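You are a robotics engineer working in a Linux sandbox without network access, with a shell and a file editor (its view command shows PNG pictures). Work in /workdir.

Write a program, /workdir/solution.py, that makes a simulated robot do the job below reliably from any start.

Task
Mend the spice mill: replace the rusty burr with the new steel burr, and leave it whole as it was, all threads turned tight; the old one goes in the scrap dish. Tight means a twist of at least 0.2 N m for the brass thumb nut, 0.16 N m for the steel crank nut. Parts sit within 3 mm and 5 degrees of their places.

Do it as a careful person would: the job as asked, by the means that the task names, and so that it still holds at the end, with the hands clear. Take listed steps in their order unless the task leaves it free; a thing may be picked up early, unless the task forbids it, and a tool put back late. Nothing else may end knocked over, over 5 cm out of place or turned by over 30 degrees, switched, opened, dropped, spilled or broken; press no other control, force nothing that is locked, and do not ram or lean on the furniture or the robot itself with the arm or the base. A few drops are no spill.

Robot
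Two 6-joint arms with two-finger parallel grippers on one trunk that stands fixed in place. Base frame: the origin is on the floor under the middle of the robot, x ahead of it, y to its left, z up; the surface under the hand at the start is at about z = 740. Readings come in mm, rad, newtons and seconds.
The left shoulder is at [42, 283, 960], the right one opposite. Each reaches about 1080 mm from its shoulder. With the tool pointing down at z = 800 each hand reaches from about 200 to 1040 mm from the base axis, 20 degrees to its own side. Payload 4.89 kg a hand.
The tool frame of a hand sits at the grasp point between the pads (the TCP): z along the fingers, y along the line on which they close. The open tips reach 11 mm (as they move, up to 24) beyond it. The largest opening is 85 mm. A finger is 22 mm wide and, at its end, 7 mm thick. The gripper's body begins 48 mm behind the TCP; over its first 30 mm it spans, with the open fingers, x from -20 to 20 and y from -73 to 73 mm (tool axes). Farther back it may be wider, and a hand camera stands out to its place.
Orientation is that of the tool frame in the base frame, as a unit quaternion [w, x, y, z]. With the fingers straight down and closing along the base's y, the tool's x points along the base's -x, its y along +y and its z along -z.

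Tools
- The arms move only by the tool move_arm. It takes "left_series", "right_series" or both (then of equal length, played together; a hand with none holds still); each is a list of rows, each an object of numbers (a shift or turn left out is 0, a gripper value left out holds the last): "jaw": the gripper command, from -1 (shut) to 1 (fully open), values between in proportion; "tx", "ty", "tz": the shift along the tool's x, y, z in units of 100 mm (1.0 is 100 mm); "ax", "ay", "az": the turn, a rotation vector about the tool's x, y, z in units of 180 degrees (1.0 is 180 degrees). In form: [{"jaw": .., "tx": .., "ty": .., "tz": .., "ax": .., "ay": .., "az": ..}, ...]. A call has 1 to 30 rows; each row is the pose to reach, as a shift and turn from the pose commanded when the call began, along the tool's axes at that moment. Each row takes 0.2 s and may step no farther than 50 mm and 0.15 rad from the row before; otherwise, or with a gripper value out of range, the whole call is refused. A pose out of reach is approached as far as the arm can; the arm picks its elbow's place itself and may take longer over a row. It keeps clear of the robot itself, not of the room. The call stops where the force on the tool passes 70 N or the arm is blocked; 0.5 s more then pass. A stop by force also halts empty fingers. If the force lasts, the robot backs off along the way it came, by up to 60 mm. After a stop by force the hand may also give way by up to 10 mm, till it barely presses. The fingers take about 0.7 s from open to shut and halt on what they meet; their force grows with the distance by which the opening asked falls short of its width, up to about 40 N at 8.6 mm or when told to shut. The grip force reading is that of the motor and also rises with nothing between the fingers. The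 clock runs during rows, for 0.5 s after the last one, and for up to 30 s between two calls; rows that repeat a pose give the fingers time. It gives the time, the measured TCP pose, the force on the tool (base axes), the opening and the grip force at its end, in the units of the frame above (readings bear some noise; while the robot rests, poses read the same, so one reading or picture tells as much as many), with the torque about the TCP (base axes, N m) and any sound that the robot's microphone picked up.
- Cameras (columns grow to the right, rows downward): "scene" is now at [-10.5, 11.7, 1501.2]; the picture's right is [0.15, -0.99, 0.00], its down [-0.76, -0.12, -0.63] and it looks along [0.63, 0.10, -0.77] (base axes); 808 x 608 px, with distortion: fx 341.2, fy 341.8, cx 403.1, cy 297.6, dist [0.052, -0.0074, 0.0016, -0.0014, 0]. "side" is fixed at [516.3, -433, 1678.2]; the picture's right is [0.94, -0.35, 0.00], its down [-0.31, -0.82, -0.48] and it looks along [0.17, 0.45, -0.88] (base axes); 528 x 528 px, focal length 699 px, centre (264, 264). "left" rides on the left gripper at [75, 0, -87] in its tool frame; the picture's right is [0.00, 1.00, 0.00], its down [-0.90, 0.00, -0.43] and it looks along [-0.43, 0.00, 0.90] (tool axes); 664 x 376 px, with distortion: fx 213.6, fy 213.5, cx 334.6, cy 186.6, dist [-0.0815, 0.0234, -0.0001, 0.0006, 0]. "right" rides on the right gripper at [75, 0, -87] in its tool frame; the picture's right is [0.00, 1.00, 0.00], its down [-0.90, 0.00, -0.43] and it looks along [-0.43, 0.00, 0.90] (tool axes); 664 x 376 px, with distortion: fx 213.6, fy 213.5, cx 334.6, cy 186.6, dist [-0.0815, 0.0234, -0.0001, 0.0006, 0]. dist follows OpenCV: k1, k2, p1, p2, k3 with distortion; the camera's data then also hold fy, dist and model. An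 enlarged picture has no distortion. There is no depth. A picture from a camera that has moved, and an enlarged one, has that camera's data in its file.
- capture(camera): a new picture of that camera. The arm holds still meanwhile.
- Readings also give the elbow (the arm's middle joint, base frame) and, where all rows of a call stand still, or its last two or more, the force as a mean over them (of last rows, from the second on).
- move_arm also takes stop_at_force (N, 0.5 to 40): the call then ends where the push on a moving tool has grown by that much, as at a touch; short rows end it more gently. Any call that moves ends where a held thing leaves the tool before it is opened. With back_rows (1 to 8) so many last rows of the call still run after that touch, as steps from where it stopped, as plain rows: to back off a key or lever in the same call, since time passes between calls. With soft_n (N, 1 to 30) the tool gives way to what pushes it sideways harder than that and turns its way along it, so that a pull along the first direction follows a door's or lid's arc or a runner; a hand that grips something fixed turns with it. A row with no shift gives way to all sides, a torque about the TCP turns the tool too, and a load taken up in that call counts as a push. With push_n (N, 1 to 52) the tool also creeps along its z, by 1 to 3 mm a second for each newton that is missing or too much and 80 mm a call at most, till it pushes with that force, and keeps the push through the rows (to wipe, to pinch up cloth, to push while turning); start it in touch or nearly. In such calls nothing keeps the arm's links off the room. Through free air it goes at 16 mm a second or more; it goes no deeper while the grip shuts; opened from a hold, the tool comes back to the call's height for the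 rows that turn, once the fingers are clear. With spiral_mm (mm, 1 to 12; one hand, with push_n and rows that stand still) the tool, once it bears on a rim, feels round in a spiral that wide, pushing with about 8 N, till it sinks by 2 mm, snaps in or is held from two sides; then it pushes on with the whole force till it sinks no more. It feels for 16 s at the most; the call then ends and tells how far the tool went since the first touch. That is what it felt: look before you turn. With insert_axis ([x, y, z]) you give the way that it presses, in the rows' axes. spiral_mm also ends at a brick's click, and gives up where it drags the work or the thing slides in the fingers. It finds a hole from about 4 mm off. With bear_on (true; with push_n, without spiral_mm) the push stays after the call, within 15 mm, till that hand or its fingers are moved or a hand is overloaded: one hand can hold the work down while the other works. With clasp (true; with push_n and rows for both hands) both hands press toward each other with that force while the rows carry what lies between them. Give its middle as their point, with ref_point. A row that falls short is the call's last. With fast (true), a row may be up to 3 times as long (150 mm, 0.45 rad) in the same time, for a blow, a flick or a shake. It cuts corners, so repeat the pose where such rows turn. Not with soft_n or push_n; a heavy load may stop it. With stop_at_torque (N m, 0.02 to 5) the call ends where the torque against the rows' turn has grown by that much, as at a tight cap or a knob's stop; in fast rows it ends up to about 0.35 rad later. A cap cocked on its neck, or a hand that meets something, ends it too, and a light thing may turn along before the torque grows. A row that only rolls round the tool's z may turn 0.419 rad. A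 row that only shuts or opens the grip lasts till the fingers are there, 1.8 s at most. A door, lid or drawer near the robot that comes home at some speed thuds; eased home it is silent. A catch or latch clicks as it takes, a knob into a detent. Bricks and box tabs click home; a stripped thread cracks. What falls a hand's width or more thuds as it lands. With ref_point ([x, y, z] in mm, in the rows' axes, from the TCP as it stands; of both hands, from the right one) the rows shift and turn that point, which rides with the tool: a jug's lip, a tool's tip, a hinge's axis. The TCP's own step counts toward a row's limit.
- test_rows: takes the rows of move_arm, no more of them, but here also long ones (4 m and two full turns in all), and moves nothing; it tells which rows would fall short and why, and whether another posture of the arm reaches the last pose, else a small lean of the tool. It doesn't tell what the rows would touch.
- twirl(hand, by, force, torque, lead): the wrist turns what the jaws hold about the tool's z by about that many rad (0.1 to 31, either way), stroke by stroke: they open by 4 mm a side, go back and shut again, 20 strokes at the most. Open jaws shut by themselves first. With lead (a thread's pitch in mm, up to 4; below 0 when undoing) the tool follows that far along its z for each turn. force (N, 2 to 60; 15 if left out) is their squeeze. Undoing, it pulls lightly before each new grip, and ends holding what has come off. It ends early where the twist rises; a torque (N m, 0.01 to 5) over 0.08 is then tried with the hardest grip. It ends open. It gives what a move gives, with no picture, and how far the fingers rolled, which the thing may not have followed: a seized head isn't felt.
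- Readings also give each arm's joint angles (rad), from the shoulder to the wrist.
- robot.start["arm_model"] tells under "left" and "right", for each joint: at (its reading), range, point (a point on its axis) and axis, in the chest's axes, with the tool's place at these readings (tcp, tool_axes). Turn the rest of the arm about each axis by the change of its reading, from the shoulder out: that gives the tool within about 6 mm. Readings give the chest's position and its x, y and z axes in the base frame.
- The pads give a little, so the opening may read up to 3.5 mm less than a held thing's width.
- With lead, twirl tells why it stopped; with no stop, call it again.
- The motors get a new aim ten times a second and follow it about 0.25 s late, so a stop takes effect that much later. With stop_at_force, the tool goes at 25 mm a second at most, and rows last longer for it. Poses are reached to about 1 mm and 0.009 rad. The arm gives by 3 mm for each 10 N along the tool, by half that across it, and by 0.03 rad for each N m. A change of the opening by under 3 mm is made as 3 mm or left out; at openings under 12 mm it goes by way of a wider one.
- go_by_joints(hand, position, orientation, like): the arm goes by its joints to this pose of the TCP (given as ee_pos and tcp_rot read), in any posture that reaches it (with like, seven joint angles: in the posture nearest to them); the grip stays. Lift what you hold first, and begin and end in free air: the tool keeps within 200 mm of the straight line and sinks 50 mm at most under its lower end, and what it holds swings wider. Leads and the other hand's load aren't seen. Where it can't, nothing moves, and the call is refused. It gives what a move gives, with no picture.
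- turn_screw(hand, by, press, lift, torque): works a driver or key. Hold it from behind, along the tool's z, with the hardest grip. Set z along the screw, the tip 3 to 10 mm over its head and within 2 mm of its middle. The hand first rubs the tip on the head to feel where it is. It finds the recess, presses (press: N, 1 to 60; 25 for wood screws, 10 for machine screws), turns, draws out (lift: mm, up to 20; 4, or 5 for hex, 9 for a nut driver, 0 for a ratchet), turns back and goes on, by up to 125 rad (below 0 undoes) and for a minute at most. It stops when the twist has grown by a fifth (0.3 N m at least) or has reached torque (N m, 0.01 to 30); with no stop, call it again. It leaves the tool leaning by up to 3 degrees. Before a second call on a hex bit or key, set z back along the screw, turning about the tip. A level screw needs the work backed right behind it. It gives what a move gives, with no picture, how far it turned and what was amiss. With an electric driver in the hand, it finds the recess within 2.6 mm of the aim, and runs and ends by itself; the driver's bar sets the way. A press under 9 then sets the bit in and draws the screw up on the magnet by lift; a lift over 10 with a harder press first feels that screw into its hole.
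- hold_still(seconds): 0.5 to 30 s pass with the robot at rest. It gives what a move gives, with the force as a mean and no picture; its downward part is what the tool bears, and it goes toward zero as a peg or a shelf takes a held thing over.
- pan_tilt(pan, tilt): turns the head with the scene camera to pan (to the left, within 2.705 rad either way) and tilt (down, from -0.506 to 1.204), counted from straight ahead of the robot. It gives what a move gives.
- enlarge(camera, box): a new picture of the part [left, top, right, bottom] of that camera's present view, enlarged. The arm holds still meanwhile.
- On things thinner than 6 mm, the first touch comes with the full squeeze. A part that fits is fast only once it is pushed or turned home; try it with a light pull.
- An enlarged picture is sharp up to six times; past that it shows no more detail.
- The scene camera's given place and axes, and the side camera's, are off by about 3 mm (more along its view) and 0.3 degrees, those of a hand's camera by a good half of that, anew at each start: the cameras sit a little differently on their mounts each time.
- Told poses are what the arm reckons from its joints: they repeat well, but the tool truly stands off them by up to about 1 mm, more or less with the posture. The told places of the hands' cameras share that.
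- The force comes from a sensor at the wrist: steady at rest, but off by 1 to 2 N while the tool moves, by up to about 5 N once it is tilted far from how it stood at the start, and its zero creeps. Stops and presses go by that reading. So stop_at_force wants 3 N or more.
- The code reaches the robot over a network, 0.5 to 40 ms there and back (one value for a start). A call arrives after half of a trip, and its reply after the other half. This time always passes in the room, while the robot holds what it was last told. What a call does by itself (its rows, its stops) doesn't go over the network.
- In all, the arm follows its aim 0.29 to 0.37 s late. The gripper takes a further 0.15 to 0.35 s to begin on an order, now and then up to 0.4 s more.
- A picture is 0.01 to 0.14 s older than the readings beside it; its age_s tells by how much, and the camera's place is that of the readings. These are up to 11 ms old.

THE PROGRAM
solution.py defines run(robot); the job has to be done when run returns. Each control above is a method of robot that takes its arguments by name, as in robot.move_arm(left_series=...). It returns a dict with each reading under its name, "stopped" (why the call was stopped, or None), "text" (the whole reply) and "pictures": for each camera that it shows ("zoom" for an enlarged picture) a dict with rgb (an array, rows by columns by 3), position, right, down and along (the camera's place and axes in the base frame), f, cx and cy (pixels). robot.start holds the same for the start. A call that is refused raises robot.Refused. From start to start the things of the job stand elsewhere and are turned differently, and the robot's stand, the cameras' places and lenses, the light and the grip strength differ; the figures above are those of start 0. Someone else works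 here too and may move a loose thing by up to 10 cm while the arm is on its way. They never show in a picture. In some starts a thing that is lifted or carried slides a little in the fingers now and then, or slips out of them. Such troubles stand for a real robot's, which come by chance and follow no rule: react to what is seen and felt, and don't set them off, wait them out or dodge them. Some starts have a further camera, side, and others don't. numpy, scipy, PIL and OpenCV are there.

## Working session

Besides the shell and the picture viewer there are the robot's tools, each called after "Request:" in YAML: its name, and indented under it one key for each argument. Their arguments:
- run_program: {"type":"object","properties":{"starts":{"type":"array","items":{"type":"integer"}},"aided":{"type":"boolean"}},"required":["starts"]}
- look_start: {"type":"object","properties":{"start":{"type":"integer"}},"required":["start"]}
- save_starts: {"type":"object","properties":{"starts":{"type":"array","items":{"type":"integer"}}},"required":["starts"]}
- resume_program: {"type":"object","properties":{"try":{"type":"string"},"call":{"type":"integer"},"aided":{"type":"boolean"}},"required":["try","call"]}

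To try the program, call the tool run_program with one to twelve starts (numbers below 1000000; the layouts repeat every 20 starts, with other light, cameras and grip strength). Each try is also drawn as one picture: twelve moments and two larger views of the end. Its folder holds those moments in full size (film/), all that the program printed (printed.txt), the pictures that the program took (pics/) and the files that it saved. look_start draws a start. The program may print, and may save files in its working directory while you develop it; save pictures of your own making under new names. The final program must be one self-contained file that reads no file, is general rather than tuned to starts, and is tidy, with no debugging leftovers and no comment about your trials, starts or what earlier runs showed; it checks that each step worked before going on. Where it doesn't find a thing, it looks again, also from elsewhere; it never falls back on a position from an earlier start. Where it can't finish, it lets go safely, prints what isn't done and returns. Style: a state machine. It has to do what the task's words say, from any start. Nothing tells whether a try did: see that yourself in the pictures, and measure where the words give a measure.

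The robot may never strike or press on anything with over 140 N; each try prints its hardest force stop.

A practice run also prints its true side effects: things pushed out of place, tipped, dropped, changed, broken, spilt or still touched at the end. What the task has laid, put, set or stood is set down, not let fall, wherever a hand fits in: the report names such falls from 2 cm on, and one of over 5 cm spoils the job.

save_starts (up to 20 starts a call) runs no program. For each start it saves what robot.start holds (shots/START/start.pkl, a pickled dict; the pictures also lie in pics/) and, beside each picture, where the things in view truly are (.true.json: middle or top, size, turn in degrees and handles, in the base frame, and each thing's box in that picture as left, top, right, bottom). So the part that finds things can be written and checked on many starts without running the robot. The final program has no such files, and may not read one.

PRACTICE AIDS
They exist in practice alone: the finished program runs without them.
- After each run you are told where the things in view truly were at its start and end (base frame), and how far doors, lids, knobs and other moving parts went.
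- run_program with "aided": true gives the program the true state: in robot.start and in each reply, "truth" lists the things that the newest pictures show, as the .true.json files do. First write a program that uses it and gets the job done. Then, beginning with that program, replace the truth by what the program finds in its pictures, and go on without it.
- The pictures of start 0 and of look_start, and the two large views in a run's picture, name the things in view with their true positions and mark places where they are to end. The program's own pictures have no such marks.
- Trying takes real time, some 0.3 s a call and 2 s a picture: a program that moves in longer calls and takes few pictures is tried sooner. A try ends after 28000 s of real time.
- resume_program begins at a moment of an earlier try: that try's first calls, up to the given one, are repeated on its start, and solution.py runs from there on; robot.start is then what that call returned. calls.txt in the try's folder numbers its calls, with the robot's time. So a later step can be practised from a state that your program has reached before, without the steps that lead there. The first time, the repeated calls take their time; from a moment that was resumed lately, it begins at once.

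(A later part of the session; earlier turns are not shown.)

View /workdir/runs/056_start109/film.png

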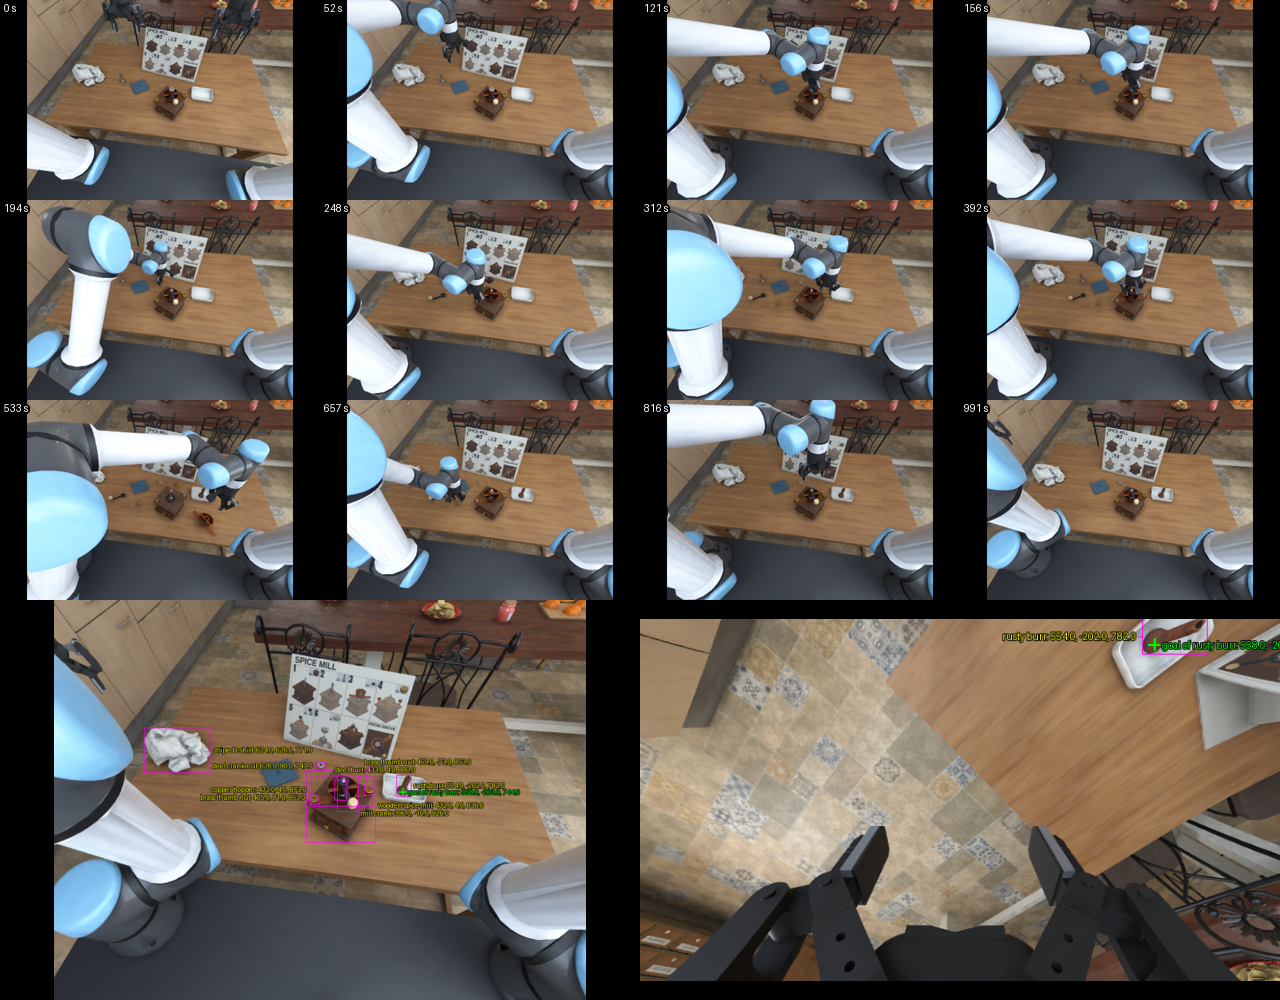

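```bash
cd /workdir && ls runs/056_start109 && ls runs/056_start109/pics | wc -l && cat dev/parts/60_job.py
```

```text
calls.txt
film
film.png
pics
printed.txt
solution.py
194


# ---------------------------------------------------------------- the job

class State(Enum):
    SURVEY = auto()         # find the things on the table
    NEXT_STEP = auto()      # take the first step of the plan that isn't done
    LOCATE = auto()         # search for a lost part
    APPROACH = auto()       # bring the open fingers round the part
    UNSCREW = auto()        # turn a nut off its thread
    PICK = auto()           # grip and lift the part
    SET_DOWN = auto()       # lower it onto the table or into the dish
    FIT_IN = auto()         # lower it onto its seat on the mill
    ALIGN = auto()          # see that it sits as it should
    SCREW_ON = auto()       # run a nut down and tighten it
    UNCOVER = auto()        # choose how to get at a part that is hidden or hemmed in
    DRAG = auto()           # draw it into the open
    RECOVER = auto()        # get clear after a setback
    CHECK = auto()          # look over the finished work
    GIVE_UP = auto()        # let go safely and tell what isn't done
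    DONE = auto()


class Goal(Enum):
    TABLE = "set aside"
    DISH = "put in the scrap dish"
    MILL = "fitted to the mill"


STROKE = 5.5                    # the wrist's roll in one stroke on a nut
LEAD = PITCH * STROKE / math.tau
NUT_SLACK = 9.0
AMPLE = 40.0                    # room round a hand that sets something down
SPINS = np.array([0, -1, 1, -2, 2, -3, 3, -4, 4])
ASKEW = 0.075                   # the turn from its seat at which a part is out of place
PATIENCE = 120                  # states that one step may take


class Job(Workplace):
    """A state machine: each state is the method of its name, which returns the next state."""

    def __init__(self, robot):
        super().__init__(robot)
        self.put_off = []           # nuts that have to wait till the hopper is off
        self.steps = self.plan()
        self.part, self.goal = self.steps[0]
        self.errand = self.goal     # where the part is taken now; the table may be a stop on its way
        self.grasp = None
        self.surveyed = self.checked = False
        self.patience = PATIENCE
        self.trouble = "too many tries"

    def run(self):
        """Goes from state to state. A setback leads to recovery, anything worse to a safe stop."""
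        state = State.SURVEY
        while state is not State.DONE:
            self.patience -= 1
            try:
                state = getattr(self, state.name.lower())() if self.patience > 0 else self.give_up()
            except (Setback, self.robot.Refused) as setback:
                print(f"{self.part.name}: {setback}")
                self.trouble = str(setback)
                state = State.UNCOVER if isinstance(setback, Unavailable) else State.RECOVER
            except Exception as impasse:
                self.trouble, state = str(impasse), State.GIVE_UP

    # Planning

    def plan(self):
        """All steps of the job, each a part and its goal."""
        world = self.world
        outer = [world.steel_nut, world.crank, *world.brass_nuts, world.hopper]
        return [*[(part, Goal.TABLE) for part in sorted(outer, key=lambda part: part in self.put_off)],
                (world.old_burr, Goal.DISH), *[(part, Goal.MILL) for part in (world.new_burr, *reversed(outer))]]

    def survey(self):
        """Finds the mill, the dish, the new burr and all that is in the way."""
        world = self.world
        for views in self.overviews():
            self.read_overview(views)
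            if world.dish is not None and world.leaflet is not None:
                break
        if world.dish is None:
            raise Impasse(f"the {'mill' if world.mill is None else 'scrap dish'} can't be found")
        self.park(self.arms[1])
        if not self.sight_crank(self.calibrate()):
            raise Setback("the crank isn't seen on the mill")
        if world.new_burr.lost:
            self.hunt(world.new_burr)
        world.table = TableMap(views[0], world.mill[:3, 3], world.solids())
        self.surveyed = True
        return State.NEXT_STEP

    def is_done(self, part, goal):
        if goal is Goal.TABLE:
            return self.world.on_table(part)
        return part.settled and (part.on_mill if goal is Goal.MILL else self.world.in_dish(part))

    def next_step(self):
        while self.steps and self.is_done(*self.steps[0]):
            self.steps.pop(0)
            self.patience = PATIENCE
        if not self.steps:
            return State.CHECK
        self.part, self.goal = self.steps[0]
        return State.LOCATE if self.part.lost else State.APPROACH

    def locate(self):
        self.patience -= 5
        self.hunt(self.part)
        return State.NEXT_STEP

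    def last_stop(self):
        """A point over the place where the part is to end."""
        world = self.world
        return carry(world.dish, 200 * UP) if self.part is world.old_burr else carry(world.mill, 300 * UP)

    def choose_grasp(self):
        """Sets the arm, the grasp and the errand."""
        world, part = self.world, self.part
        at = world.pose_of(part)
        grip = carry(at, part.grip_z * UP)
        for arm in sorted(self.arms, key=lambda arm: not arm.reaches_down(grip, grip + 150 * UP, self.last_stop())):
            self.errand = self.goal if arm.reaches_down(self.last_stop()) else Goal.TABLE
            if part.on_mill and part.turns and arm.reaches_down(grip):
                tool = arm.rolled(grip, STROKE / 2 if self.goal is Goal.MILL else -STROKE / 2)
                self.grasp = Grasp(inverse(at) @ tool, part.holds[0], resting(part.solids))
            else:
                self.grasp = grasp_from_above(world, arm, part, self.errand is Goal.MILL)
            if self.grasp is None and not part.on_mill:
                self.errand = Goal.TABLE
                self.grasp = grasp_from_above(world, arm, part, False) or grasp_aslant(world, arm, part)
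            if self.grasp is not None:
                self.use(arm)
                return
        raise Unavailable("no hand has room to grasp it")

    def tools_for(self, targets):
        """Tool poses within reach that bring the held part to one of these poses, the least roll first."""
        arm = self.arm
        tools = [target @ inverse(self.part.in_hand) for target in targets]
        return sorted((tool for tool in tools if arm.reaches(tool, raised(tool, 100))),
                      key=lambda tool: abs(arm.roll_of(tool) - 0.5 * arm.roll_of(arm.aim)))

    def knob_inward(self, at):
        """The tool pose that holds the crank by quarter turns from this pose, so that it points over the table."""
        def over_table(tool):
            return self.world.table.to_edge_at(carry(tool @ self.part.in_hand, [(220, 0, 0)]))

        return max(self.tools_for([at @ pose(yaw=quarters * math.pi / 2) for quarters in range(4)]),
                   key=over_table, default=at @ inverse(self.part.in_hand))

    def place_for(self):
        """The tool pose that sets the held part in the dish or on the table, with room around it."""
        world = self.world
        if self.errand is Goal.DISH:
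            places, obstacles = [raised(world.dish, DISH_FLOOR)], world.solids(DISH)
        else:
            arms = [arm for arm in (self.arm, *self.arms) if arm.reaches_down(self.last_stop())]
            places, obstacles = world.free_places(self.part, [self.arm, *arms[:1]]), world.obstacles()
        options = []
        for rank, place in enumerate(islice(places, 200)):
            for k, tool in enumerate(self.tools_for([place @ rest for rest in yaws(self.grasp.rest, math.tau, 0.4)])):
                body = self.body(tool, self.grasp.width + SLACK)
                ends = points_on(placed(self.held(), tool))
                room = min(gap(body, obstacles, AMPLE), world.table.to_edge_at(ends) - 20)
                if room > 12:
                    room = min(room, self.room_for_sequel(tool @ self.part.in_hand, obstacles))
                    options.append((room - k - 2 * rank, room, tool))
                if room >= AMPLE:
                    break
            if any(room >= AMPLE or rank > 30 for _, room, _ in options):
                break
        if not options:
            raise Setback("there is no room to set it down")
        return max(options, key=lambda option: option[0])[2]

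    def room_for_sequel(self, at, obstacles):
        """How much room the hand would have to stand the part up from this pose, if that is still to be done."""
        if self.grasp.sequel is None:
            return math.inf
        tools = [backed(at @ self.grasp.sequel, back) for back in (0, HOVER)]
        room = min(gap(self.arm.body(tool, self.grasp.width + SLACK), obstacles, AMPLE) for tool in tools)
        return room if room > 12 and self.arm.reaches(*tools) else -100.0

    # Taking a part

    def approach(self):
        """Brings the open fingers round the part as it is now seen."""
        world, part = self.world, self.part
        self.choose_grasp()
        on_thread = part.on_mill and part.turns
        self.travel(backed(world.pose_of(part) @ self.grasp.tool, HOVER),
                    self.grasp.width + (NUT_SLACK if on_thread else SLACK))
        if part.on_mill and self.goal is Goal.MILL and not on_thread:
            return State.ALIGN
        if not part.on_mill:
            self.sight_loose(part, part.pose)
        elif not self.sight_mill([self.look_at(part, world.pose_of(part))]):
            return State.APPROACH
        if part.lost:
            return State.LOCATE
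        self.reach_down(world.pose_of(part) @ self.grasp.tool)
        if on_thread:
            return State.SCREW_ON if self.goal is Goal.MILL else State.UNSCREW
        return State.PICK

    def reach_down(self, tool):
        arm = self.arm
        arm.move(backed(tool, 35))
        if arm.feel(tool, 6) and np.linalg.norm(arm.at[:3, 3] - tool[:3, 3]) > 3:
            raise Setback("the fingers touched something on the way down")

    def check_grip(self, margin=3.5):
        if abs(self.arm.opening - self.grasp.width) > margin:
            raise Setback(f"the fingers shut to {self.arm.opening:.0f} mm, not on the part")

    def wind_to(self, roll):
        """Opens the fingers round a nut on its thread and rolls the wrist, level with the nut."""
        arm, part = self.arm, self.part
        height = self.world.seat_of(part, max(part.lift, 0))[2, 3] + part.grip_z
        arm.turn(roll - arm.roll_of(arm.aim), height - arm.aim[2, 3], part.width + NUT_SLACK)

    def unscrew(self):
        """Turns the nut stroke by stroke until it follows a light pull."""
        arm, part = self.arm, self.part
        idle = arm.force[2]
        part.settled = False
        for _ in range(16):
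            jammed = arm.turn(STROKE, LEAD, opening=0, **({"stop_at_torque": 0.1} if part.lift > 1.5 else {}))
            self.check_grip()
            if jammed:              # a nut that fell back on its thread's end has to be run on a little first
                self.wind_to(STROKE / 2)
                arm.turn(-STROKE, -LEAD, opening=0, stop_at_torque=0.1)
            part.lift = min(part.lift + (-LEAD if jammed else LEAD), part.turns)
            if not jammed and part.lift > part.turns - 1.0 and self.follows_pull(idle):
                return self.lift_off(inverse(pointing_down(part.grip_z * UP, 0)))
            self.wind_to(-STROKE / 2)
        raise Setback("it doesn't come off its thread")

    def follows_pull(self, idle):
        """Whether the held nut rises with the hand without holding it back."""
        arm = self.arm
        before, height = arm.aim, arm.at[2, 3]
        for pull in (2, 6):
            arm.feel(raised(before, pull))
            if arm.at[2, 3] < height + 0.45 * pull or arm.force[2] < idle - 2.5:
                arm.move(before)
                return False
        return True

    def pick(self):
        """Shuts the fingers, which bring the part to their middle and square to them."""
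        arm, hold = self.arm, self.grasp.hold
        arm.grip(0)
        self.check_grip()
        seen = inverse(arm.at) @ self.world.pose_of(self.part)
        axis = seen[:3, 2]
        square_axis = unit(axis * ([0, 1, 0] if hold.by_faces else [1, 0, 1]))
        squared = twist(carry(seen, hold.centre) * [1, 0, 1], np.cross(axis, square_axis))
        before = arm.aim
        if arm.feel(raised(before, 5), 8):
            arm.move(before)
            raise Setback("something holds it down")
        return self.lift_off(squared @ rotation(seen) @ inverse(pose(*hold.centre)))

    def lift_off(self, in_hand):
        part = self.part
        part.lose(None)
        part.in_hand, self.arm.holding = in_hand, self.grasp.width
        self.draw_up()
        return State.FIT_IN if self.errand is Goal.MILL else State.SET_DOWN

    def draw_up(self):
        """Raises the held part clear of what it stood on."""
        arm, part = self.arm, self.part
        at = arm.at @ part.in_hand
        off_peg = apart(at, self.world.seat_of(part))
        if part is self.world.crank and off_peg < 4 and tilt_of(at) < 0.1:
            arm.move(self.knob_inward(at))
        solids, others = placed(part.solids, at), self.world.solids()
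        if lowest(solids) < TABLE_Z + 10 and room_over(solids, others) < 2:
            arm.feel(pose(*way_out(solids, others)) @ arm.aim)
        rise = TABLE_Z + part.peg_top + 16 - lowest(solids) if off_peg < 20 else 0
        arm.move(raised(arm.aim, max(rise, 25)), step=20.0)

    def sight_held(self, view):
        """Updates how the part sits in the hand from a picture. Tells whether it has slid."""
        arm, part, before = self.arm, self.part, self.part.in_hand
        view.screens = placed(gripper(arm.opening), arm.at)

        def match_from(in_hand, play):
            return fit(part.solids, arm.at @ in_hand, [view], 4, play, axes=arm.at[:3, :3])

        match = match_from(before, SLID if part.turns and tilt_of(arm.at @ DOWN) < 0.2 else SWUNG)
        hold = np.array(self.grasp.hold.centre, float)
        if part.radius > 50:
            spun = (before @ pose(*hold, spin) @ pose(*-hold) for spin in 0.045 * SPINS[1:])
            match = best_of([match, *(match_from(in_hand, SWUNG) for in_hand in spun)])
            match = match_from(inverse(arm.at) @ match.pose, SWUNG)
        if match.support < 0.52:
            centre, down = carry(before, hold), -arm.at[2, :3] * [1, 0, 1]
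            other = best_of(match_from(pose(*centre + slide * down, pitch=swing) @ pose(*-centre) @ before, SWUNG)
                            for slide in (0, 5, 10) for swing in (0, 0.15, -0.15, 0.4, -0.4, 0.8, -0.8))
            match = other if other.support > match.support + 0.08 else match
        if match.support > 0.4:
            part.in_hand = inverse(arm.at) @ match.pose
        view.screens = placed([*gripper(arm.opening), *self.held()], arm.at)
        change = inverse(before) @ part.in_hand
        return np.linalg.norm(change[:3, 3]) > 4 or tilt_of(change) > 0.08

    # Putting it down

    def let_go(self, back=HOVER):
        self.part.in_hand = None
        self.arm.grip(self.grasp.width + 12)
        self.arm.move(backed(self.arm.aim, back))

    def set_down(self):
        """Lowers the held part by feel onto the table or into the dish."""
        arm, world, part = self.arm, self.world, self.part
        level = TABLE_Z + DISH_FLOOR * (self.errand is Goal.DISH)
        tool = self.place_for()
        self.travel(raised(tool, 45))
        view = arm.look(part.middle(arm.at @ part.in_hand), 1.3, self.held())
        if self.sight_held(view) or self.errand is Goal.DISH and not self.sight_dish(view):
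            return State.SET_DOWN
        if not (arm.feel(raised(tool, 8)) or arm.feel(raised(tool, -12), step=2.5)):
            raise Setback("it didn't touch down")
        if lowest(self.body(arm.at, arm.opening)) > level + 5:
            self.sight_held(self.look_at(part, arm.at @ part.in_hand))
        at = arm.at @ part.in_hand
        if lowest(self.body(arm.at, arm.opening)) > level + 7:
            world.table.avoid(part.middle(at))
            raise Setback("something is in the way where it should stand")
        part.lose(at)
        self.let_go()
        standing = pose(*at[:2, 3], level, yaw_of(at))
        if tilt_of(at) < 0.6:
            part.settled = True
            self.sight_loose(part, standing)
        elif part.turns and tilt_of(at) > 2.9:
            self.sight_loose(part, standing @ part.turned(over=True))
        return State.NEXT_STEP

    def fit_in(self):
        """Lines the held part up over its seat and lowers it in by feel."""
        arm, world, part = self.arm, self.world, self.part
        seat = world.seat_of(part, part.turns * PITCH)
        tools = self.tools_for([seat @ pose(yaw=turn) for turn in seat_turns(part)])
        if not tools or tilt_of(tools[0] @ DOWN) > 0.2:
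            raise Setback("it can't be brought to its seat in this grasp")
        tool = self.knob_inward(seat) if part is world.crank else tools[0]
        turn = inverse(seat) @ tool @ part.in_hand
        over = TABLE_Z + part.peg_top - seat[2, 3]
        self.travel(raised(tool, over + 22))
        view = arm.look(carry(seat, 0.8 * over * UP), 1.6, self.held())
        slid = self.sight_held(view)
        if not self.sight_mill([view]) or slid:
            return State.FIT_IN
        seat = world.seat_of(part, part.turns * PITCH) @ turn
        arm.move(raised(seat @ inverse(part.in_hand), over + 6))
        self.lower_in(seat)
        if part is world.crank:
            arm.move(raised(arm.at @ part.in_hand @ inverse(part.in_hand @ turn), 1.5))
        part.on_mill, part.lift = True, part.turns * PITCH
        if part.turns:
            part.in_hand = None
            return State.SCREW_ON
        self.let_go(max(HOVER, TABLE_Z + SPINDLE_TOP + 35 - arm.at[2, 3]))
        return State.ALIGN

    def lower_in(self, seat):
        """Lowers the held part onto its seat. Where it catches, the hand lines it up anew or feels round."""
        arm, part = self.arm, self.part

        def short():
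            return (arm.at @ part.in_hand)[2, 3] - seat[2, 3]

        for attempt in range(7):
            arm.feel(raised(arm.aim, -max(short(), 0) - 5))
            if short() > 2.2:
                self.sight_held(self.look_at(part, arm.at @ part.in_hand))
            if short() < -4:
                if part.turns:              # a nut that is upside down slides over its thread
                    part.in_hand, self.grasp.rest = part.in_hand @ part.turned(over=True), resting(part.solids, -UP)
                raise Setback("it went past its seat")
            if short() < (3.5 if attempt else 2.2):
                return
            if part is self.world.hopper and abs(yaw_of(inverse(seat) @ arm.at @ part.in_hand)) > 0.02:
                arm.move(raised(arm.aim, 4), raised(seat @ inverse(part.in_hand), max(short() + 4, 20)))
            elif part.turns or attempt % 2 == 0:
                arm.spiral(4)
            else:
                arm.wiggle(0.04 * (attempt + 1))
        raise Setback(f"it stays {short():.0f} mm over its seat")

    def seen_off_seat(self, part, views):
        """How the part stands relative to its seat in these pictures; None if it isn't seen there."""
        seat = self.world.seat_of(part)
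        turns = SPINS * (0.1 if part.radius < 50 else 0.06) if part.period else [0]
        match = best_of(fit(part.solids, seat @ pose(yaw=turn), views, 2.5, ON_PEG, self.world.solids(part))
                        for turn in turns)
        off = inverse(seat) @ match.pose
        return off if match.support > 0.4 and off[2, 3] < 3.5 else None

    def align(self):
        """Checks that the part is down on its seat, and turns it the way that it was."""
        arm, world, part = self.arm, self.world, self.part
        for last_look in (False, False, True):
            views = [self.look_at(part, world.seat_of(part))]
            if not self.sight_mill(views):
                return State.APPROACH
            if part is world.new_burr:
                views.append(arm.look(carry(world.seat_of(part), 70 * UP), 5))
            off = self.seen_off_seat(part, views)
            if off is None:
                raise Setback("it isn't down on its seat")
            if abs(yaw_of(off)) < (ASKEW if last_look else 0.03 if part is world.new_burr else 0.06):
                break
            if last_look or part is world.hopper:
                raise Setback("it stands askew on its seat")
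            hover = arm.aim
            self.reach_down(pointing_down(carry(world.seat_of(part), part.grip_z * UP), yaw_of(hover @ DOWN)))
            arm.turn(-yaw_of(off), opening=0, rate=0.04, stop_at_torque=0.1)
            arm.grip(part.width + 12)
            arm.move(hover)
        part.settled = True
        return State.NEXT_STEP

    def screw_on(self):
        """Runs the nut down its thread with a light grip, and tightens it."""
        arm, world, part = self.arm, self.world, self.part
        snug = part.width - 4
        arm.grip(part.width + NUT_SLACK)
        arm.move(arm.rolled(carry(world.pose_of(part), part.grip_z * UP), STROKE / 2), brisk=True)
        arm.grip(snug)
        self.check_grip(2.3)
        for stroke in range(15):
            rolled_from = arm.roll_of(arm.aim)
            if stroke == 0:
                met = arm.turn(-STROKE, push_n=3, stop_at_torque=0.1)
            else:
                met = arm.turn(-STROKE, -np.clip(part.lift, 0, LEAD), snug, stop_at_torque=0.08)
            self.check_grip(2.3)
            part.lift -= PITCH * (rolled_from - arm.roll_of(arm.at)) / math.tau
            if met and self.tighten():
                break
            self.wind_to(STROKE / 2)
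        else:
            self.steps.insert(0, (part, Goal.TABLE))
            raise Setback("it doesn't get tight")
        if part.lift > 2.5:
            self.steps.insert(0, (part, Goal.TABLE))
            raise Setback("it binds before its seat")
        part.lift, part.settled = 0.0, True
        arm.move(backed(arm.aim, HOVER))
        return State.NEXT_STEP

    def tighten(self):
        """Turns the nut with the hardest grip. Tells whether it twice bore more than the twist asked."""
        arm, part, borne = self.arm, self.part, 0
        self.wind_to(1.9)
        for margin in (0.1, 0.1, 0.04, 0.04):
            stop = arm.turn(-1.0, opening=0, rate=0.06, stop_at_torque=part.torque + margin)
            borne += "torque" in (stop or "")
            arm.grip(part.width + NUT_SLACK)
            if borne == 2:
                return True
        return False

    # Trouble and the end

    def uncover(self):
        """Chooses how to get at a part. A fallen nut may lie in or under the hopper, which then comes off first."""
        part = self.part
        is_low = part.pose is not None and lowest(placed(part.solids, part.pose)) < TABLE_Z + 15
        if part.turns and not (is_low or part.on_mill or part in self.put_off) and self.world.hopper.on_mill:
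            self.put_off.append(part)
            self.steps, self.patience = self.plan(), PATIENCE
            return State.NEXT_STEP
        self.patience -= PATIENCE // 5
        return State.DRAG if is_low else State.RECOVER

    def drag(self):
        """Sets the shut fingers on a part that lies too close to something, and draws it into the open."""
        part, at = self.part, self.part.pose
        self.use(self.arm_for(part.middle(at) + 100 * UP))
        arm = self.arm
        tool, way = drag_for(self.world, arm, part)
        self.travel(raised(tool, HOVER), 0)
        arm.feel(tool, step=3.0)
        part.lose(pose(*way) @ at)
        arm.stroke(way)
        arm.move(raised(arm.aim, HOVER))
        return State.NEXT_STEP

    def recover(self):
        """Sets a held part aside for a new grasp; else frees the hand and looks for the part anew."""
        arm, part = self.arm, self.part
        if arm.holding:
            self.errand = Goal.TABLE
            self.draw_up()
            return State.SET_DOWN
        if not self.surveyed:
            return State.SURVEY
        if not part.lost:
            part.lose(self.world.pose_of(part) if part.in_hand is None else arm.at @ part.in_hand)
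        arm.grip(max(arm.opening, (self.grasp.width if self.grasp else 0) + NUT_SLACK))
        if arm.at[2, 3] < CEILING:
            with suppress(FellShort):
                arm.move(backed(arm.aim, HOVER))
        return State.NEXT_STEP

    def check(self):
        """Looks the mill and the dish over. A nut or the old burr that isn't in place is seen to once more."""
        world = self.world
        for _ in range(2):
            views = self.views_around(carry(world.mill, 140 * UP), 150, 1.5, (-1.8, 0, 1.8))
            if self.sight_mill(views):
                break
        offs = {part: self.seen_off_seat(part, views) for part in world.parts
                if part.on_mill and part is not world.new_burr}
        amiss = [(part, Goal.MILL) for part, off in offs.items()
                 if off is None or part.period and abs(yaw_of(off)) > ASKEW]
        if not self.scrap_is_in_dish():
            amiss.append((world.old_burr, Goal.DISH))
        self.steps = amiss
        if amiss and not self.checked and all(part.turns or goal is Goal.DISH for part, goal in amiss):
            self.checked = True
            for part, goal in amiss:
                part.lose(world.seat_of(part) if goal is Goal.MILL else world.dish)
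            return State.NEXT_STEP
        if amiss:
            raise Impasse("not all parts are seen in their places")
        self.park(self.arm)
        print("The mill is mended.")
        return State.DONE

    def scrap_is_in_dish(self):
        world, scrap = self.world, self.world.old_burr
        self.use(self.arm_for(carry(world.dish, 200 * UP)))
        views = self.views_around(world.dish[:3, 3], 170, 1.5, (0,))
        match = fit(scrap.solids, scrap.pose, views, 6, ON_TABLE, world.solids(scrap))
        return match.support > 0.42

    def give_up(self):
        """Puts down what the hand holds, takes the hand away and tells what is left to do."""
        arm = self.arm
        self.errand = Goal.TABLE
        for _ in range(3):
            with suppress(Exception):
                if arm.holding:
                    self.draw_up()
                    self.set_down()
        with suppress(Exception):
            if arm.holding:
                arm.feel(raised(arm.aim, TABLE_Z - arm.aim[2, 3]))
        with suppress(Exception):
            arm.grip(max(arm.opening, 40))
            self.park(arm)
        print(f"Stopped: {self.trouble}")
        for part, goal in self.steps:
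            print(f"Not done: {part.name} {goal.value}")
        return State.DONE


def run(robot):
    Job(robot).run()
```

```bash
cd /workdir && sed -n '285,345p' runs/056_start109/calls.txt | cut -c1-220; ls runs/056_start109/pics | tail -75 | tr '\n' ' '
```

```text
285 759.8 s move_arm
286 760.6 s move_arm
287 761.9 s move_arm
288 767.2 s move_arm
289 767.2 s enlarge
290 768.8 s move_arm
291 770.6 s move_arm
292 770.7 s enlarge
293 774.9 s move_arm
294 775.9 s move_arm
295 775.9 s enlarge
296 781.1 s move_arm
297 782.9 s move_arm
298 783.9 s move_arm
299 785.7 s move_arm
300 786.9 s move_arm
301 787.9 s move_arm
302 787.9 s enlarge
303 789.6 s move_arm
304 790.9 s move_arm
305 792.8 s move_arm
306 792.8 s enlarge
307 795.5 s move_arm
308 795.5 s enlarge
309 797.8 s move_arm
310 797.8 s enlarge
311 804.5 s move_arm
312 805.7 s move_arm
313 806.9 s move_arm
314 806.9 s enlarge
315 808.5 s move_arm
316 809.8 s move_arm
317 811.7 s move_arm
318 811.7 s enlarge
319 814.0 s move_arm
320 814.0 s enlarge
321 816.2 s move_arm
322 816.2 s enlarge
323 822.5 s move_arm
324 823.8 s move_arm
325 825.0 s move_arm
326 825.0 s enlarge
327 826.6 s move_arm
328 827.9 s move_arm
329 829.8 s move_arm
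330 829.8 s enlarge
331 832.1 s move_arm
332 832.1 s enlarge
333 834.4 s move_arm
334 834.4 s enlarge
335 840.9 s move_arm
336 842.2 s move_arm
337 843.4 s move_arm
338 843.4 s enlarge
339 845.0 s move_arm
340 846.2 s move_arm
341 848.2 s move_arm
342 848.2 s enlarge
343 850.5 s move_arm
344 850.5 s enlarge
345 852.7 s move_arm
359_zoom.png 362_zoom.json 362_zoom.png 366_zoom.json 366_zoom.png 370_zoom.json 370_zoom.png 372_zoom.json 372_zoom.png 374_zoom.json 374_zoom.png 378_zoom.json 378_zoom.png 382_zoom.json 382_zoom.png 384_zoom.json 384_zoom.png 386_zoom.json 386_zoom.png 391_zoom.json 391_zoom.png 395_zoom.json 395_zoom.png 397_zoom.json 397_zoom.png 399_zoom.json 399_zoom.png 403_zoom.json 403_zoom.png 407_zoom.json 407_zoom.png 409_zoom.json 409_zoom.png 411_zoom.json 411_zoom.png 415_zoom.json 415_zoom.png 419_zoom.json 419_zoom.png 421_zoom.json 421_zoom.png 424_zoom.json 424_zoom.png 428_zoom.json 428_zoom.png 432_zoom.json 432_zoom.png 434_zoom.json 434_zoom.png 436_zoom.json 436_zoom.png 440_zoom.json 440_zoom.png 444_zoom.json 444_zoom.png 446_zoom.json 446_zoom.png 448_zoom.json 448_zoom.png 452_zoom.json 452_zoom.png 457_zoom.json 457_zoom.png 459_zoom.json 459_zoom.png 461_zoom.json 461_zoom.png 465_zoom.json 465_zoom.png 469_zoom.json 469_zoom.png 471_zoom.json 471_zoom.png 473_zoom.json 473_zoom.png 
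```

```bash
cd /workdir && cat dev/debug_tail.py; cat dev/parts/20_models.py
```

```text
# ======================= DEBUG TAIL (development only)
import time as _time, pickle as _pickle, traceback as _tb, sys as _sys
np.set_printoptions(suppress=True, linewidth=220, precision=2)
_clock = [0.0]; _n = [0]
import builtins as _b
_out = open('debug.txt', 'w')
def print(*a, **k):
    _b.print(*a, file=_out, flush=True)
    if not str(a[0]).startswith(('   ', '==', 'mount')): _b.print('#%d' % _n[0], *[str(x)[:160] for x in a])
def _show(T): return 'None' if T is None else '(%.1f %.1f %.1f y%.1f t%.1f)' % (*T[:3, 3], math.degrees(yaw_of(T)), math.degrees(tilt_of(T)))
def _name(solids):
    for k in ('MILL','BURR','HOPPER','CRANK','STEEL_NUT','BRASS_NUT','DISH','BOARD','LEAFLET'):
        if solids[0][0] is globals()[k][0][0]: return k
_depth = [0]; _log = []
_fit0, _search0 = fit, search
def fit(solids, start, views, *a, **k):
    m = _fit0(solids, start, views, *a, **k)
    if not _depth[0]:
        d = m.pose[:3, 3] - start[:3, 3]
        print('   fit', _name(solids), _show(m.pose), 'sup %.2f/%.2f' % (m.support, m.weakest), 'd', d, 'dyaw %.1f' % math.degrees(wrap(yaw_of(m.pose) - yaw_of(start))), 'pics', [getattr(v, 'n', -1) for v in views])
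        _log.append((_name(solids), start, m.pose, m.support, [getattr(v, 'n', -1) for v in views], [v.mount.copy() for v in views]))
    return m
def search(solids, rests, views, *a, **k):
    _depth[0] += 1; t = _time.process_time()
    try: ms = _search0(solids, rests, views, *a, **k)
    finally: _depth[0] -= 1
    if not _depth[0]: print('   search', _name(solids), '%.0fs' % (_time.process_time() - t), ['%s %.2f/%.2f' % (_show(m.pose), m.support, m.weakest) for m in ms[:3]], 'pics', [getattr(v, 'n', -1) for v in views])
    return ms
_look0, _play0 = Arm.look, Arm.play
def _look(self, *a, **k):
    v = _look0(self, *a, **k); v.n = _n[0]; _looks[_n[0]] = (self.side, self.at.copy(), self.opening); return v
_is0 = Workplace.has_colour
def _is(self, part, at, views):
    r = _is0(self, part, at, views)
    c = colour_at(views, carry(at, ring(0, 0.3 * part.width, -8, 8).points + part.holds[0].centre))
    if 'burr' in part.name: print('   colour', part.name, _show(at), None if c is None else c - self.world.table.wood, r)
    return r
Workplace.has_colour = _is
_sp0 = Workplace.search_part
def _sp(self, part, views, *a):
    _depth[0] += 2; t = _time.process_time()
    try: ms = _sp0(self, part, views, *a)
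    finally: _depth[0] -= 2
    print('   search_part', '%.0fs' % (_time.process_time() - t), ['%s %.2f/%.2f' % (_show(m.pose), m.support, m.weakest) for m in ms[:3]], 'pics', [getattr(v, 'n', -1) for v in views])
    return ms
Workplace.search_part = _sp
_ex0 = Workplace.examine
def _ex(self, part, guess):
    m = _ex0(self, part, guess); print('   examined', _show(guess), '->', _show(m.pose), '%.2f/%.2f' % (m.support, m.weakest)); return m
Workplace.examine = _ex
_cg0 = Job.choose_grasp
def _cg(self):
    _cg0(self); g = self.grasp; t = self.world.pose_of(self.part) @ g.tool
    print('   grasp', self.arm.side, self.errand.name, _show(t @ DOWN), 'w', g.width, 'rest tilt %.0f' % math.degrees(tilt_of(g.rest)), 'place lean %.0f' % math.degrees(tilt_of(g.rest @ g.tool @ DOWN)))
Job.choose_grasp = _cg
_sh0 = Job.sight_held
def _sh(self, view):
    b = self.part.in_hand; _depth[0] += 1
    try: r = _sh0(self, view)
    finally: _depth[0] -= 1
    a = self.part.in_hand; c = a @ inverse(b)
    v = View.__new__(View); vars(v).update(vars(view)); v.screens = placed(gripper(self.arm.opening), self.arm.at)
    sup = _fit0(self.part.solids, self.arm.at @ a, [v], 1, (0.05,) * 3 + (0.001,) * 3).support
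    print('   held', self.part.name, 'd', a[:3, 3] - b[:3, 3], 'turn', np.degrees(turn_of(c)), 'sup %.2f' % sup, 'pic', view.n, 'SLID' if r else '')
    return r
Job.sight_held = _sh
_looks = {}
_DROP = None; _rng = [None]; _left = [None]
_TRUE = {'steel crank nut': 'steel crank nut', 'brass thumb nut': 'brass thumb nut', 'crank': 'mill crank', 'hopper': 'copper hopper', 'rusty burr': 'rusty burr', 'steel burr': 'steel burr'}
_told = set()
_lo0 = Job.lift_off
def _lo(self, in_hand):
    _left[0] = None
    if _DROP:
        r = _rng[0]; on = apart(self.arm.at, self.world.mill) < 110
        key = (self.part.name, on)
        if r.random() < _DROP.get(self.part.name, _DROP['*']) * (1 if on else _DROP['table']) * (0.3 if key in _told else 1):
            _left[0] = r.uniform(15, 110) if r.random() < _DROP['early'] else r.uniform(110, 520); _told.add(key)
    return _lo0(self, in_hand)
Job.lift_off = _lo
_hu0 = Workplace.hunt
def _hu(self, part):
    _seen.clear(); _seek[0] = _TRUE[part.name]; t = _clock[0]
    try: return _hu0(self, part)
    finally:
        _seek[0] = None
        print('   HUNT', part.name, '%.0fs' % (_clock[0] - t), 'on mill' if part.on_mill else _show(part.pose), 'middle', None if part.lost else part.middle(self.world.pose_of(part)).round(), 'mill', self.world.mill[:2, 3].round(), 'TRUE', list(_seen))
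Workplace.hunt = _hu
_seen = {}; _seek = [None]
def _play(self, rows, end=None, **o):
    if self.holding and _left[0] is not None and not o and 'tx' in rows[0]:
        P = np.array([[0, 0, 0]] + [[r['tx'], r['ty'], r['tz']] for r in rows]) * 100; L = np.cumsum(np.linalg.norm(np.diff(P, axis=0), axis=1))
        if L[-1] > _left[0]:
            k = int(np.argmax(L > _left[0])); _left[0] = None; w = self.holding; self.holding = 0.0
            rows = [dict(r) for r in (rows + [rows[-1]] * 3)[:k + 3]]
            for r in rows[k:]: r['jaw'] = jaw_for(w + 7)
            _play0(self, rows); self.aim = self.at; _play0(self, [{'jaw': -1}])
            print('   DROP after %.0f mm' % L[k], _show(self.at @ DOWN), 'op', self.opening)
            raise Setback('forced drop')
        _left[0] -= L[-1]
    try: return _play0(self, rows, end, **o)
    finally:
        if o and 'fast' not in o or end is None or _last[0]['stopped'] or 'tx' not in rows[-1]:
            print('   #%d %.0fs %s' % (_n[0], _clock[0], self.side[0]), 'rows', len(rows), {k[:11]: v for k, v in o.items()} or '', _show(self.at @ DOWN), 'w %.2f' % self.roll_of(self.at), 'F', self.force, 'Tz %.2f' % self.torque[2], 'op', self.opening, (_last[0]['stopped'] or '')[11:75])
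Arm.look, Arm.play = _look, _play
_last = [None]
class _Robot:
    def __init__(s, r): s._r = r; s.start = r.start; s.Refused = r.Refused
    def __getattr__(s, k):
        f = getattr(s._r, k)
        def g(**kw):
            _n[0] += 1
            o = f(**kw)
            if _seek[0] and o.get('truth'):
                for t in (o['truth']['things'] if isinstance(o['truth'], dict) else o['truth']):
                    if t['name'] == _seek[0]: _seen[(*[int(x) for x in t['centre']], 'y%d t%d' % (t['yaw'], t['tilt']))] = 1
            if 'clock' in o:
                _clock[0] = o['clock']; _last[0] = o
                for l in o['text'].split('\n'):
                    if any(w in l for w in ('sound', 'thud', 'click', 'crack', 'heard')): print('   SOUND', l[:200])
            return o
        return g
_job = [None]
for _s in State:
    if hasattr(Job, _s.name.lower()):
        def _w(f, s):
            def g(self):
                print('== %s %s #%d %.0fs cpu %.0f' % (s.name, self.part.name, _n[0], _clock[0], _time.process_time()))
                _snap(self, s)
                if s.name in _STOP: return State.DONE
                try: return f(self)
                except (Setback, Impasse, self.robot.Refused): raise
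                except Exception: print('CRASH', _tb.format_exc()[-150:]); _out.write(_tb.format_exc()); raise
            return g
        setattr(Job, _s.name.lower(), _w(getattr(Job, _s.name.lower()), _s))
_states = {}
def _snap(job, s):
    w = job.world
    _states[_n[0], s.name] = _pickle.dumps(dict(
        parts=[dict(seat=p.seat, on_mill=p.on_mill, pose=p.pose, in_hand=p.in_hand, settled=p.settled, lift=p.lift, last_seen=p.last_seen) for p in w.parts], grasp=job.grasp and (job.grasp.tool, vars(job.grasp.hold), job.grasp.rest), errand=job.errand.name,
        world=dict(mill=w.mill, dish=w.dish, board=w.board, leaflet=w.leaflet),
        arms=[dict(mount=a.mount, calibrated=a.calibrated, aim=a.aim, holding=a.holding) for a in job.arms], arm=job.arms.index(job.arm),
        steps=[(w.parts.index(p), g.name) for p, g in job.steps], part=w.parts.index(job.part), goal=job.goal.name,
        extra={k: v for k, v in vars(job).items() if isinstance(v, (np.ndarray, bool, int, float, str))}))
_STOP = (); _RESUME = None
def run(robot):
    r = _Robot(robot); t = _time.time(); first = None
    if _RESUME:
        d = _pickle.load(open('/workdir/runs/%s/debug.pkl' % _RESUME[0], 'rb'))
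        r.start = {**d['start'], **{k: v for k, v in robot.start.items() if k not in ('pictures', 'arm_model')}}
        if 'left_ee_pos' not in robot.start: r.start.update({k: v for k, v in robot.hold_still(seconds=0.5).items() if k != 'pictures'}); _n[0] += 1
    job = Job(r); w = job.world
    if _DROP: _rng[0] = np.random.default_rng([int(r.start['pictures']['scene']['rgb'].sum()), _DROP['seed']])
    if _RESUME:
        st = _pickle.loads(d['states'][_RESUME[1], _RESUME[2]]); _n[0] += _RESUME[1]
        for p, v in zip(w.parts, st['parts']): vars(p).update(v)
        vars(w).update(st['world']); w.table = TableMap.__new__(TableMap); vars(w.table).update(d['table']); w.table.clutter = shape(*[Block(*zip(l, h)) for l, h in w.table.clutter])
        for a, v in zip(job.arms, st['arms']): vars(a).update(v)
        job.arm = job.arms[st['arm']]; job.steps = [(w.parts[i], Goal[g]) for i, g in st['steps']]
        job.part, job.goal = w.parts[st['part']], Goal[st['goal']]; vars(job).update(st['extra']); job.grasp = st['grasp'] and Grasp(st['grasp'][0], Hold(**st['grasp'][1]), st['grasp'][2]); job.errand = Goal[st['errand']]
        job.survey = lambda: State[_RESUME[3] if len(_RESUME) > 3 else _RESUME[2]]
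    try: job.run()
    except Exception: print('CRASH', ); _b.print(_tb.format_exc()[-900:]); _out.write(_tb.format_exc())
    print('mount', [(a.mount[:3, 3], turn_of(a.mount) * 1000) for a in job.arms])
    print('END real %.0fs sim %.0fs' % (_time.time() - t, _clock[0]))
    start = {k: v for k, v in r.start.items() if k != 'truth'}
    _pickle.dump(dict(log=_log, looks=_looks, states=_states, table={**vars(w.table), 'clutter': [(b.low, b.high) for b, _ in w.table.clutter]} if w.table else None, start=start), open('debug.pkl', 'wb'))


# ---------------------------------------------------------------- the things of the job
# Millimetres, with z up from each thing's foot. The mill's studs and the hopper's tabs lie along y.

STUD_Y = 82.3
PLATE_TOP, STUD_TOP, SPINDLE_TOP = 102.0, 117.0, 193.0
CASE = pose(yaw=math.pi / 4)
WELL = pose(x=20, z=122, pitch=-1.88)      # the middle of a nut that stands on its rim and leans on the burr

MILL = shape(
    (Block(72.3, 72.3, (2, 9), 0.2), CASE),
    (Block(65.0, 65.0, (9, 93), 0.0), CASE),
    (Block(74.9, 74.9, (93, 100), 0.5), CASE),
    (Block(70.0, 70.0, (93, 102), 0.0), CASE),
    ring(20.9, 26.6, 102, 108.9),
    Lathe((0, 102), (4, 102), (4, 192), (0, 193)),
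    *[(Lathe((0, 102), (3, 102), (3, 116), (0, 117)), pose(y=y)) for y in (-STUD_Y, STUD_Y)])

BURR = shape(
    Lathe((4.6, 0), (18.5, 0), (11.2, 22), (4.6, 22), weight=0.4),
    Lathe((4.6, 22), (9.5, 22), (9.5, 66.6), (4.6, 66.6), weight=0.7),
    Block(6.35, 6.35, (66.6, 77), 1.5),
    ring(0, 4.6, 76.9, 77, 1.0))

HOPPER = shape(
    Lathe((27.5, 0), (30, 0), (30, 12), (43, 45.5), (41.1, 45.5), (27.5, 12)),
    ring(10.1, 15.1, 38, 63),
    *[(solid, pose(yaw=yaw)) for yaw in (0, math.pi) for solid in (
        Block(5, (14, 40), (38, 41.4), 0.5),
        Block(11, (28, 93), (0, 2.5)))],
    *[(ring(0, 3.8, 2.4, 2.5, 0.5), pose(y=y)) for y in (-STUD_Y, STUD_Y)])

CRANK = shape(
    ring(0, 15.7, 0, 11),
    Block(6.62, 6.62, (0, 0.1)),
    Block(6.62, 6.62, (10.9, 11)),
    Block((14, 87.7), 6.8, (0.3, 4.1)),
    (Lathe((0, 4), (7, 4), (7, 10.5), (13, 19), (12.5, 31.5), (9.5, 36), (0, 36), weight=0.4), pose(x=80)))
CRANK_HUB = shape(ring(7.3, 15.7, 0, 11))

STEEL_NUT = shape(ring(4.2, 13.2, 4, 14), ring(8, 13.8, 4.6, 13.4, 0.3), ring(4.2, 9.8, 0, 4, 0.6))
BRASS_NUT = shape(ring(3.2, 12.2, 3.6, 16), ring(8, 12.8, 4.6, 15.4, 0.3), ring(3.2, 9.1, 0, 3.6, 0.6))

DISH_FLOOR = 4.0
DISH = shape(
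    Block(66, 46, (0, DISH_FLOOR), 0.0),
    *[(solid, pose(yaw=side * math.pi / 2)) for side, (half, out) in enumerate([(70, 50), (50, 70)] * 2)
      for solid in (Block(half - 12, (out, out + 0.01), (25, 25.01), 0.25),
                    Block(half - 14, (out - 2, out - 1.99), (1, 1.01), 0.12),
                    Block(half - 3, (out - 4, out - 2.5), (0, 24.5), 0.0))])

BOARD = shape(Block(55, 50, (0, 7.5)), ring(0, 3.5, 8, 20, 0.5))

LEAFLET = shape((Block(212, 0.5, (0, 303)), pose(y=-90, roll=-0.524)), Block(212, (-90, 100), (0, 1), 0.5))


# The hand, in the tool frame.

LENS = np.array([75.0, 0.0, -87.0])
HAND_BACK = shape(Block((38, 97), 24, (-112, -70)), *[ring(0, 45, z - 50, z) for z in (-80, -160, -240)])
WRIST_JOINT = Block(50, 50, 50)
FINGER_SOLIDS = 6               # the fingers come first among the hand's solids


def tip_reach(opening):
    """How far the finger tips stand beyond the TCP."""
    return float(np.interp(opening, [0, 30, 60, 85], [24.5, 23.5, 19, 11]))


def gripper(opening):
    """Fingers and palm at this opening."""
    tip, pad = tip_reach(opening), opening / 2
    finger = (Block(11, (pad, pad + 7), (tip - 38, tip)),
              Block(13, (pad + 5, pad + 16), (tip - 46, tip - 11)),
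              Block(19, (max(pad - 5, 0), pad + 30), (-78, tip - 38)))
    return shape(*[(solid, pose(yaw=yaw)) for yaw in (0, math.pi) for solid in finger],
                 Block(20, 45, (-78, -48)))
```

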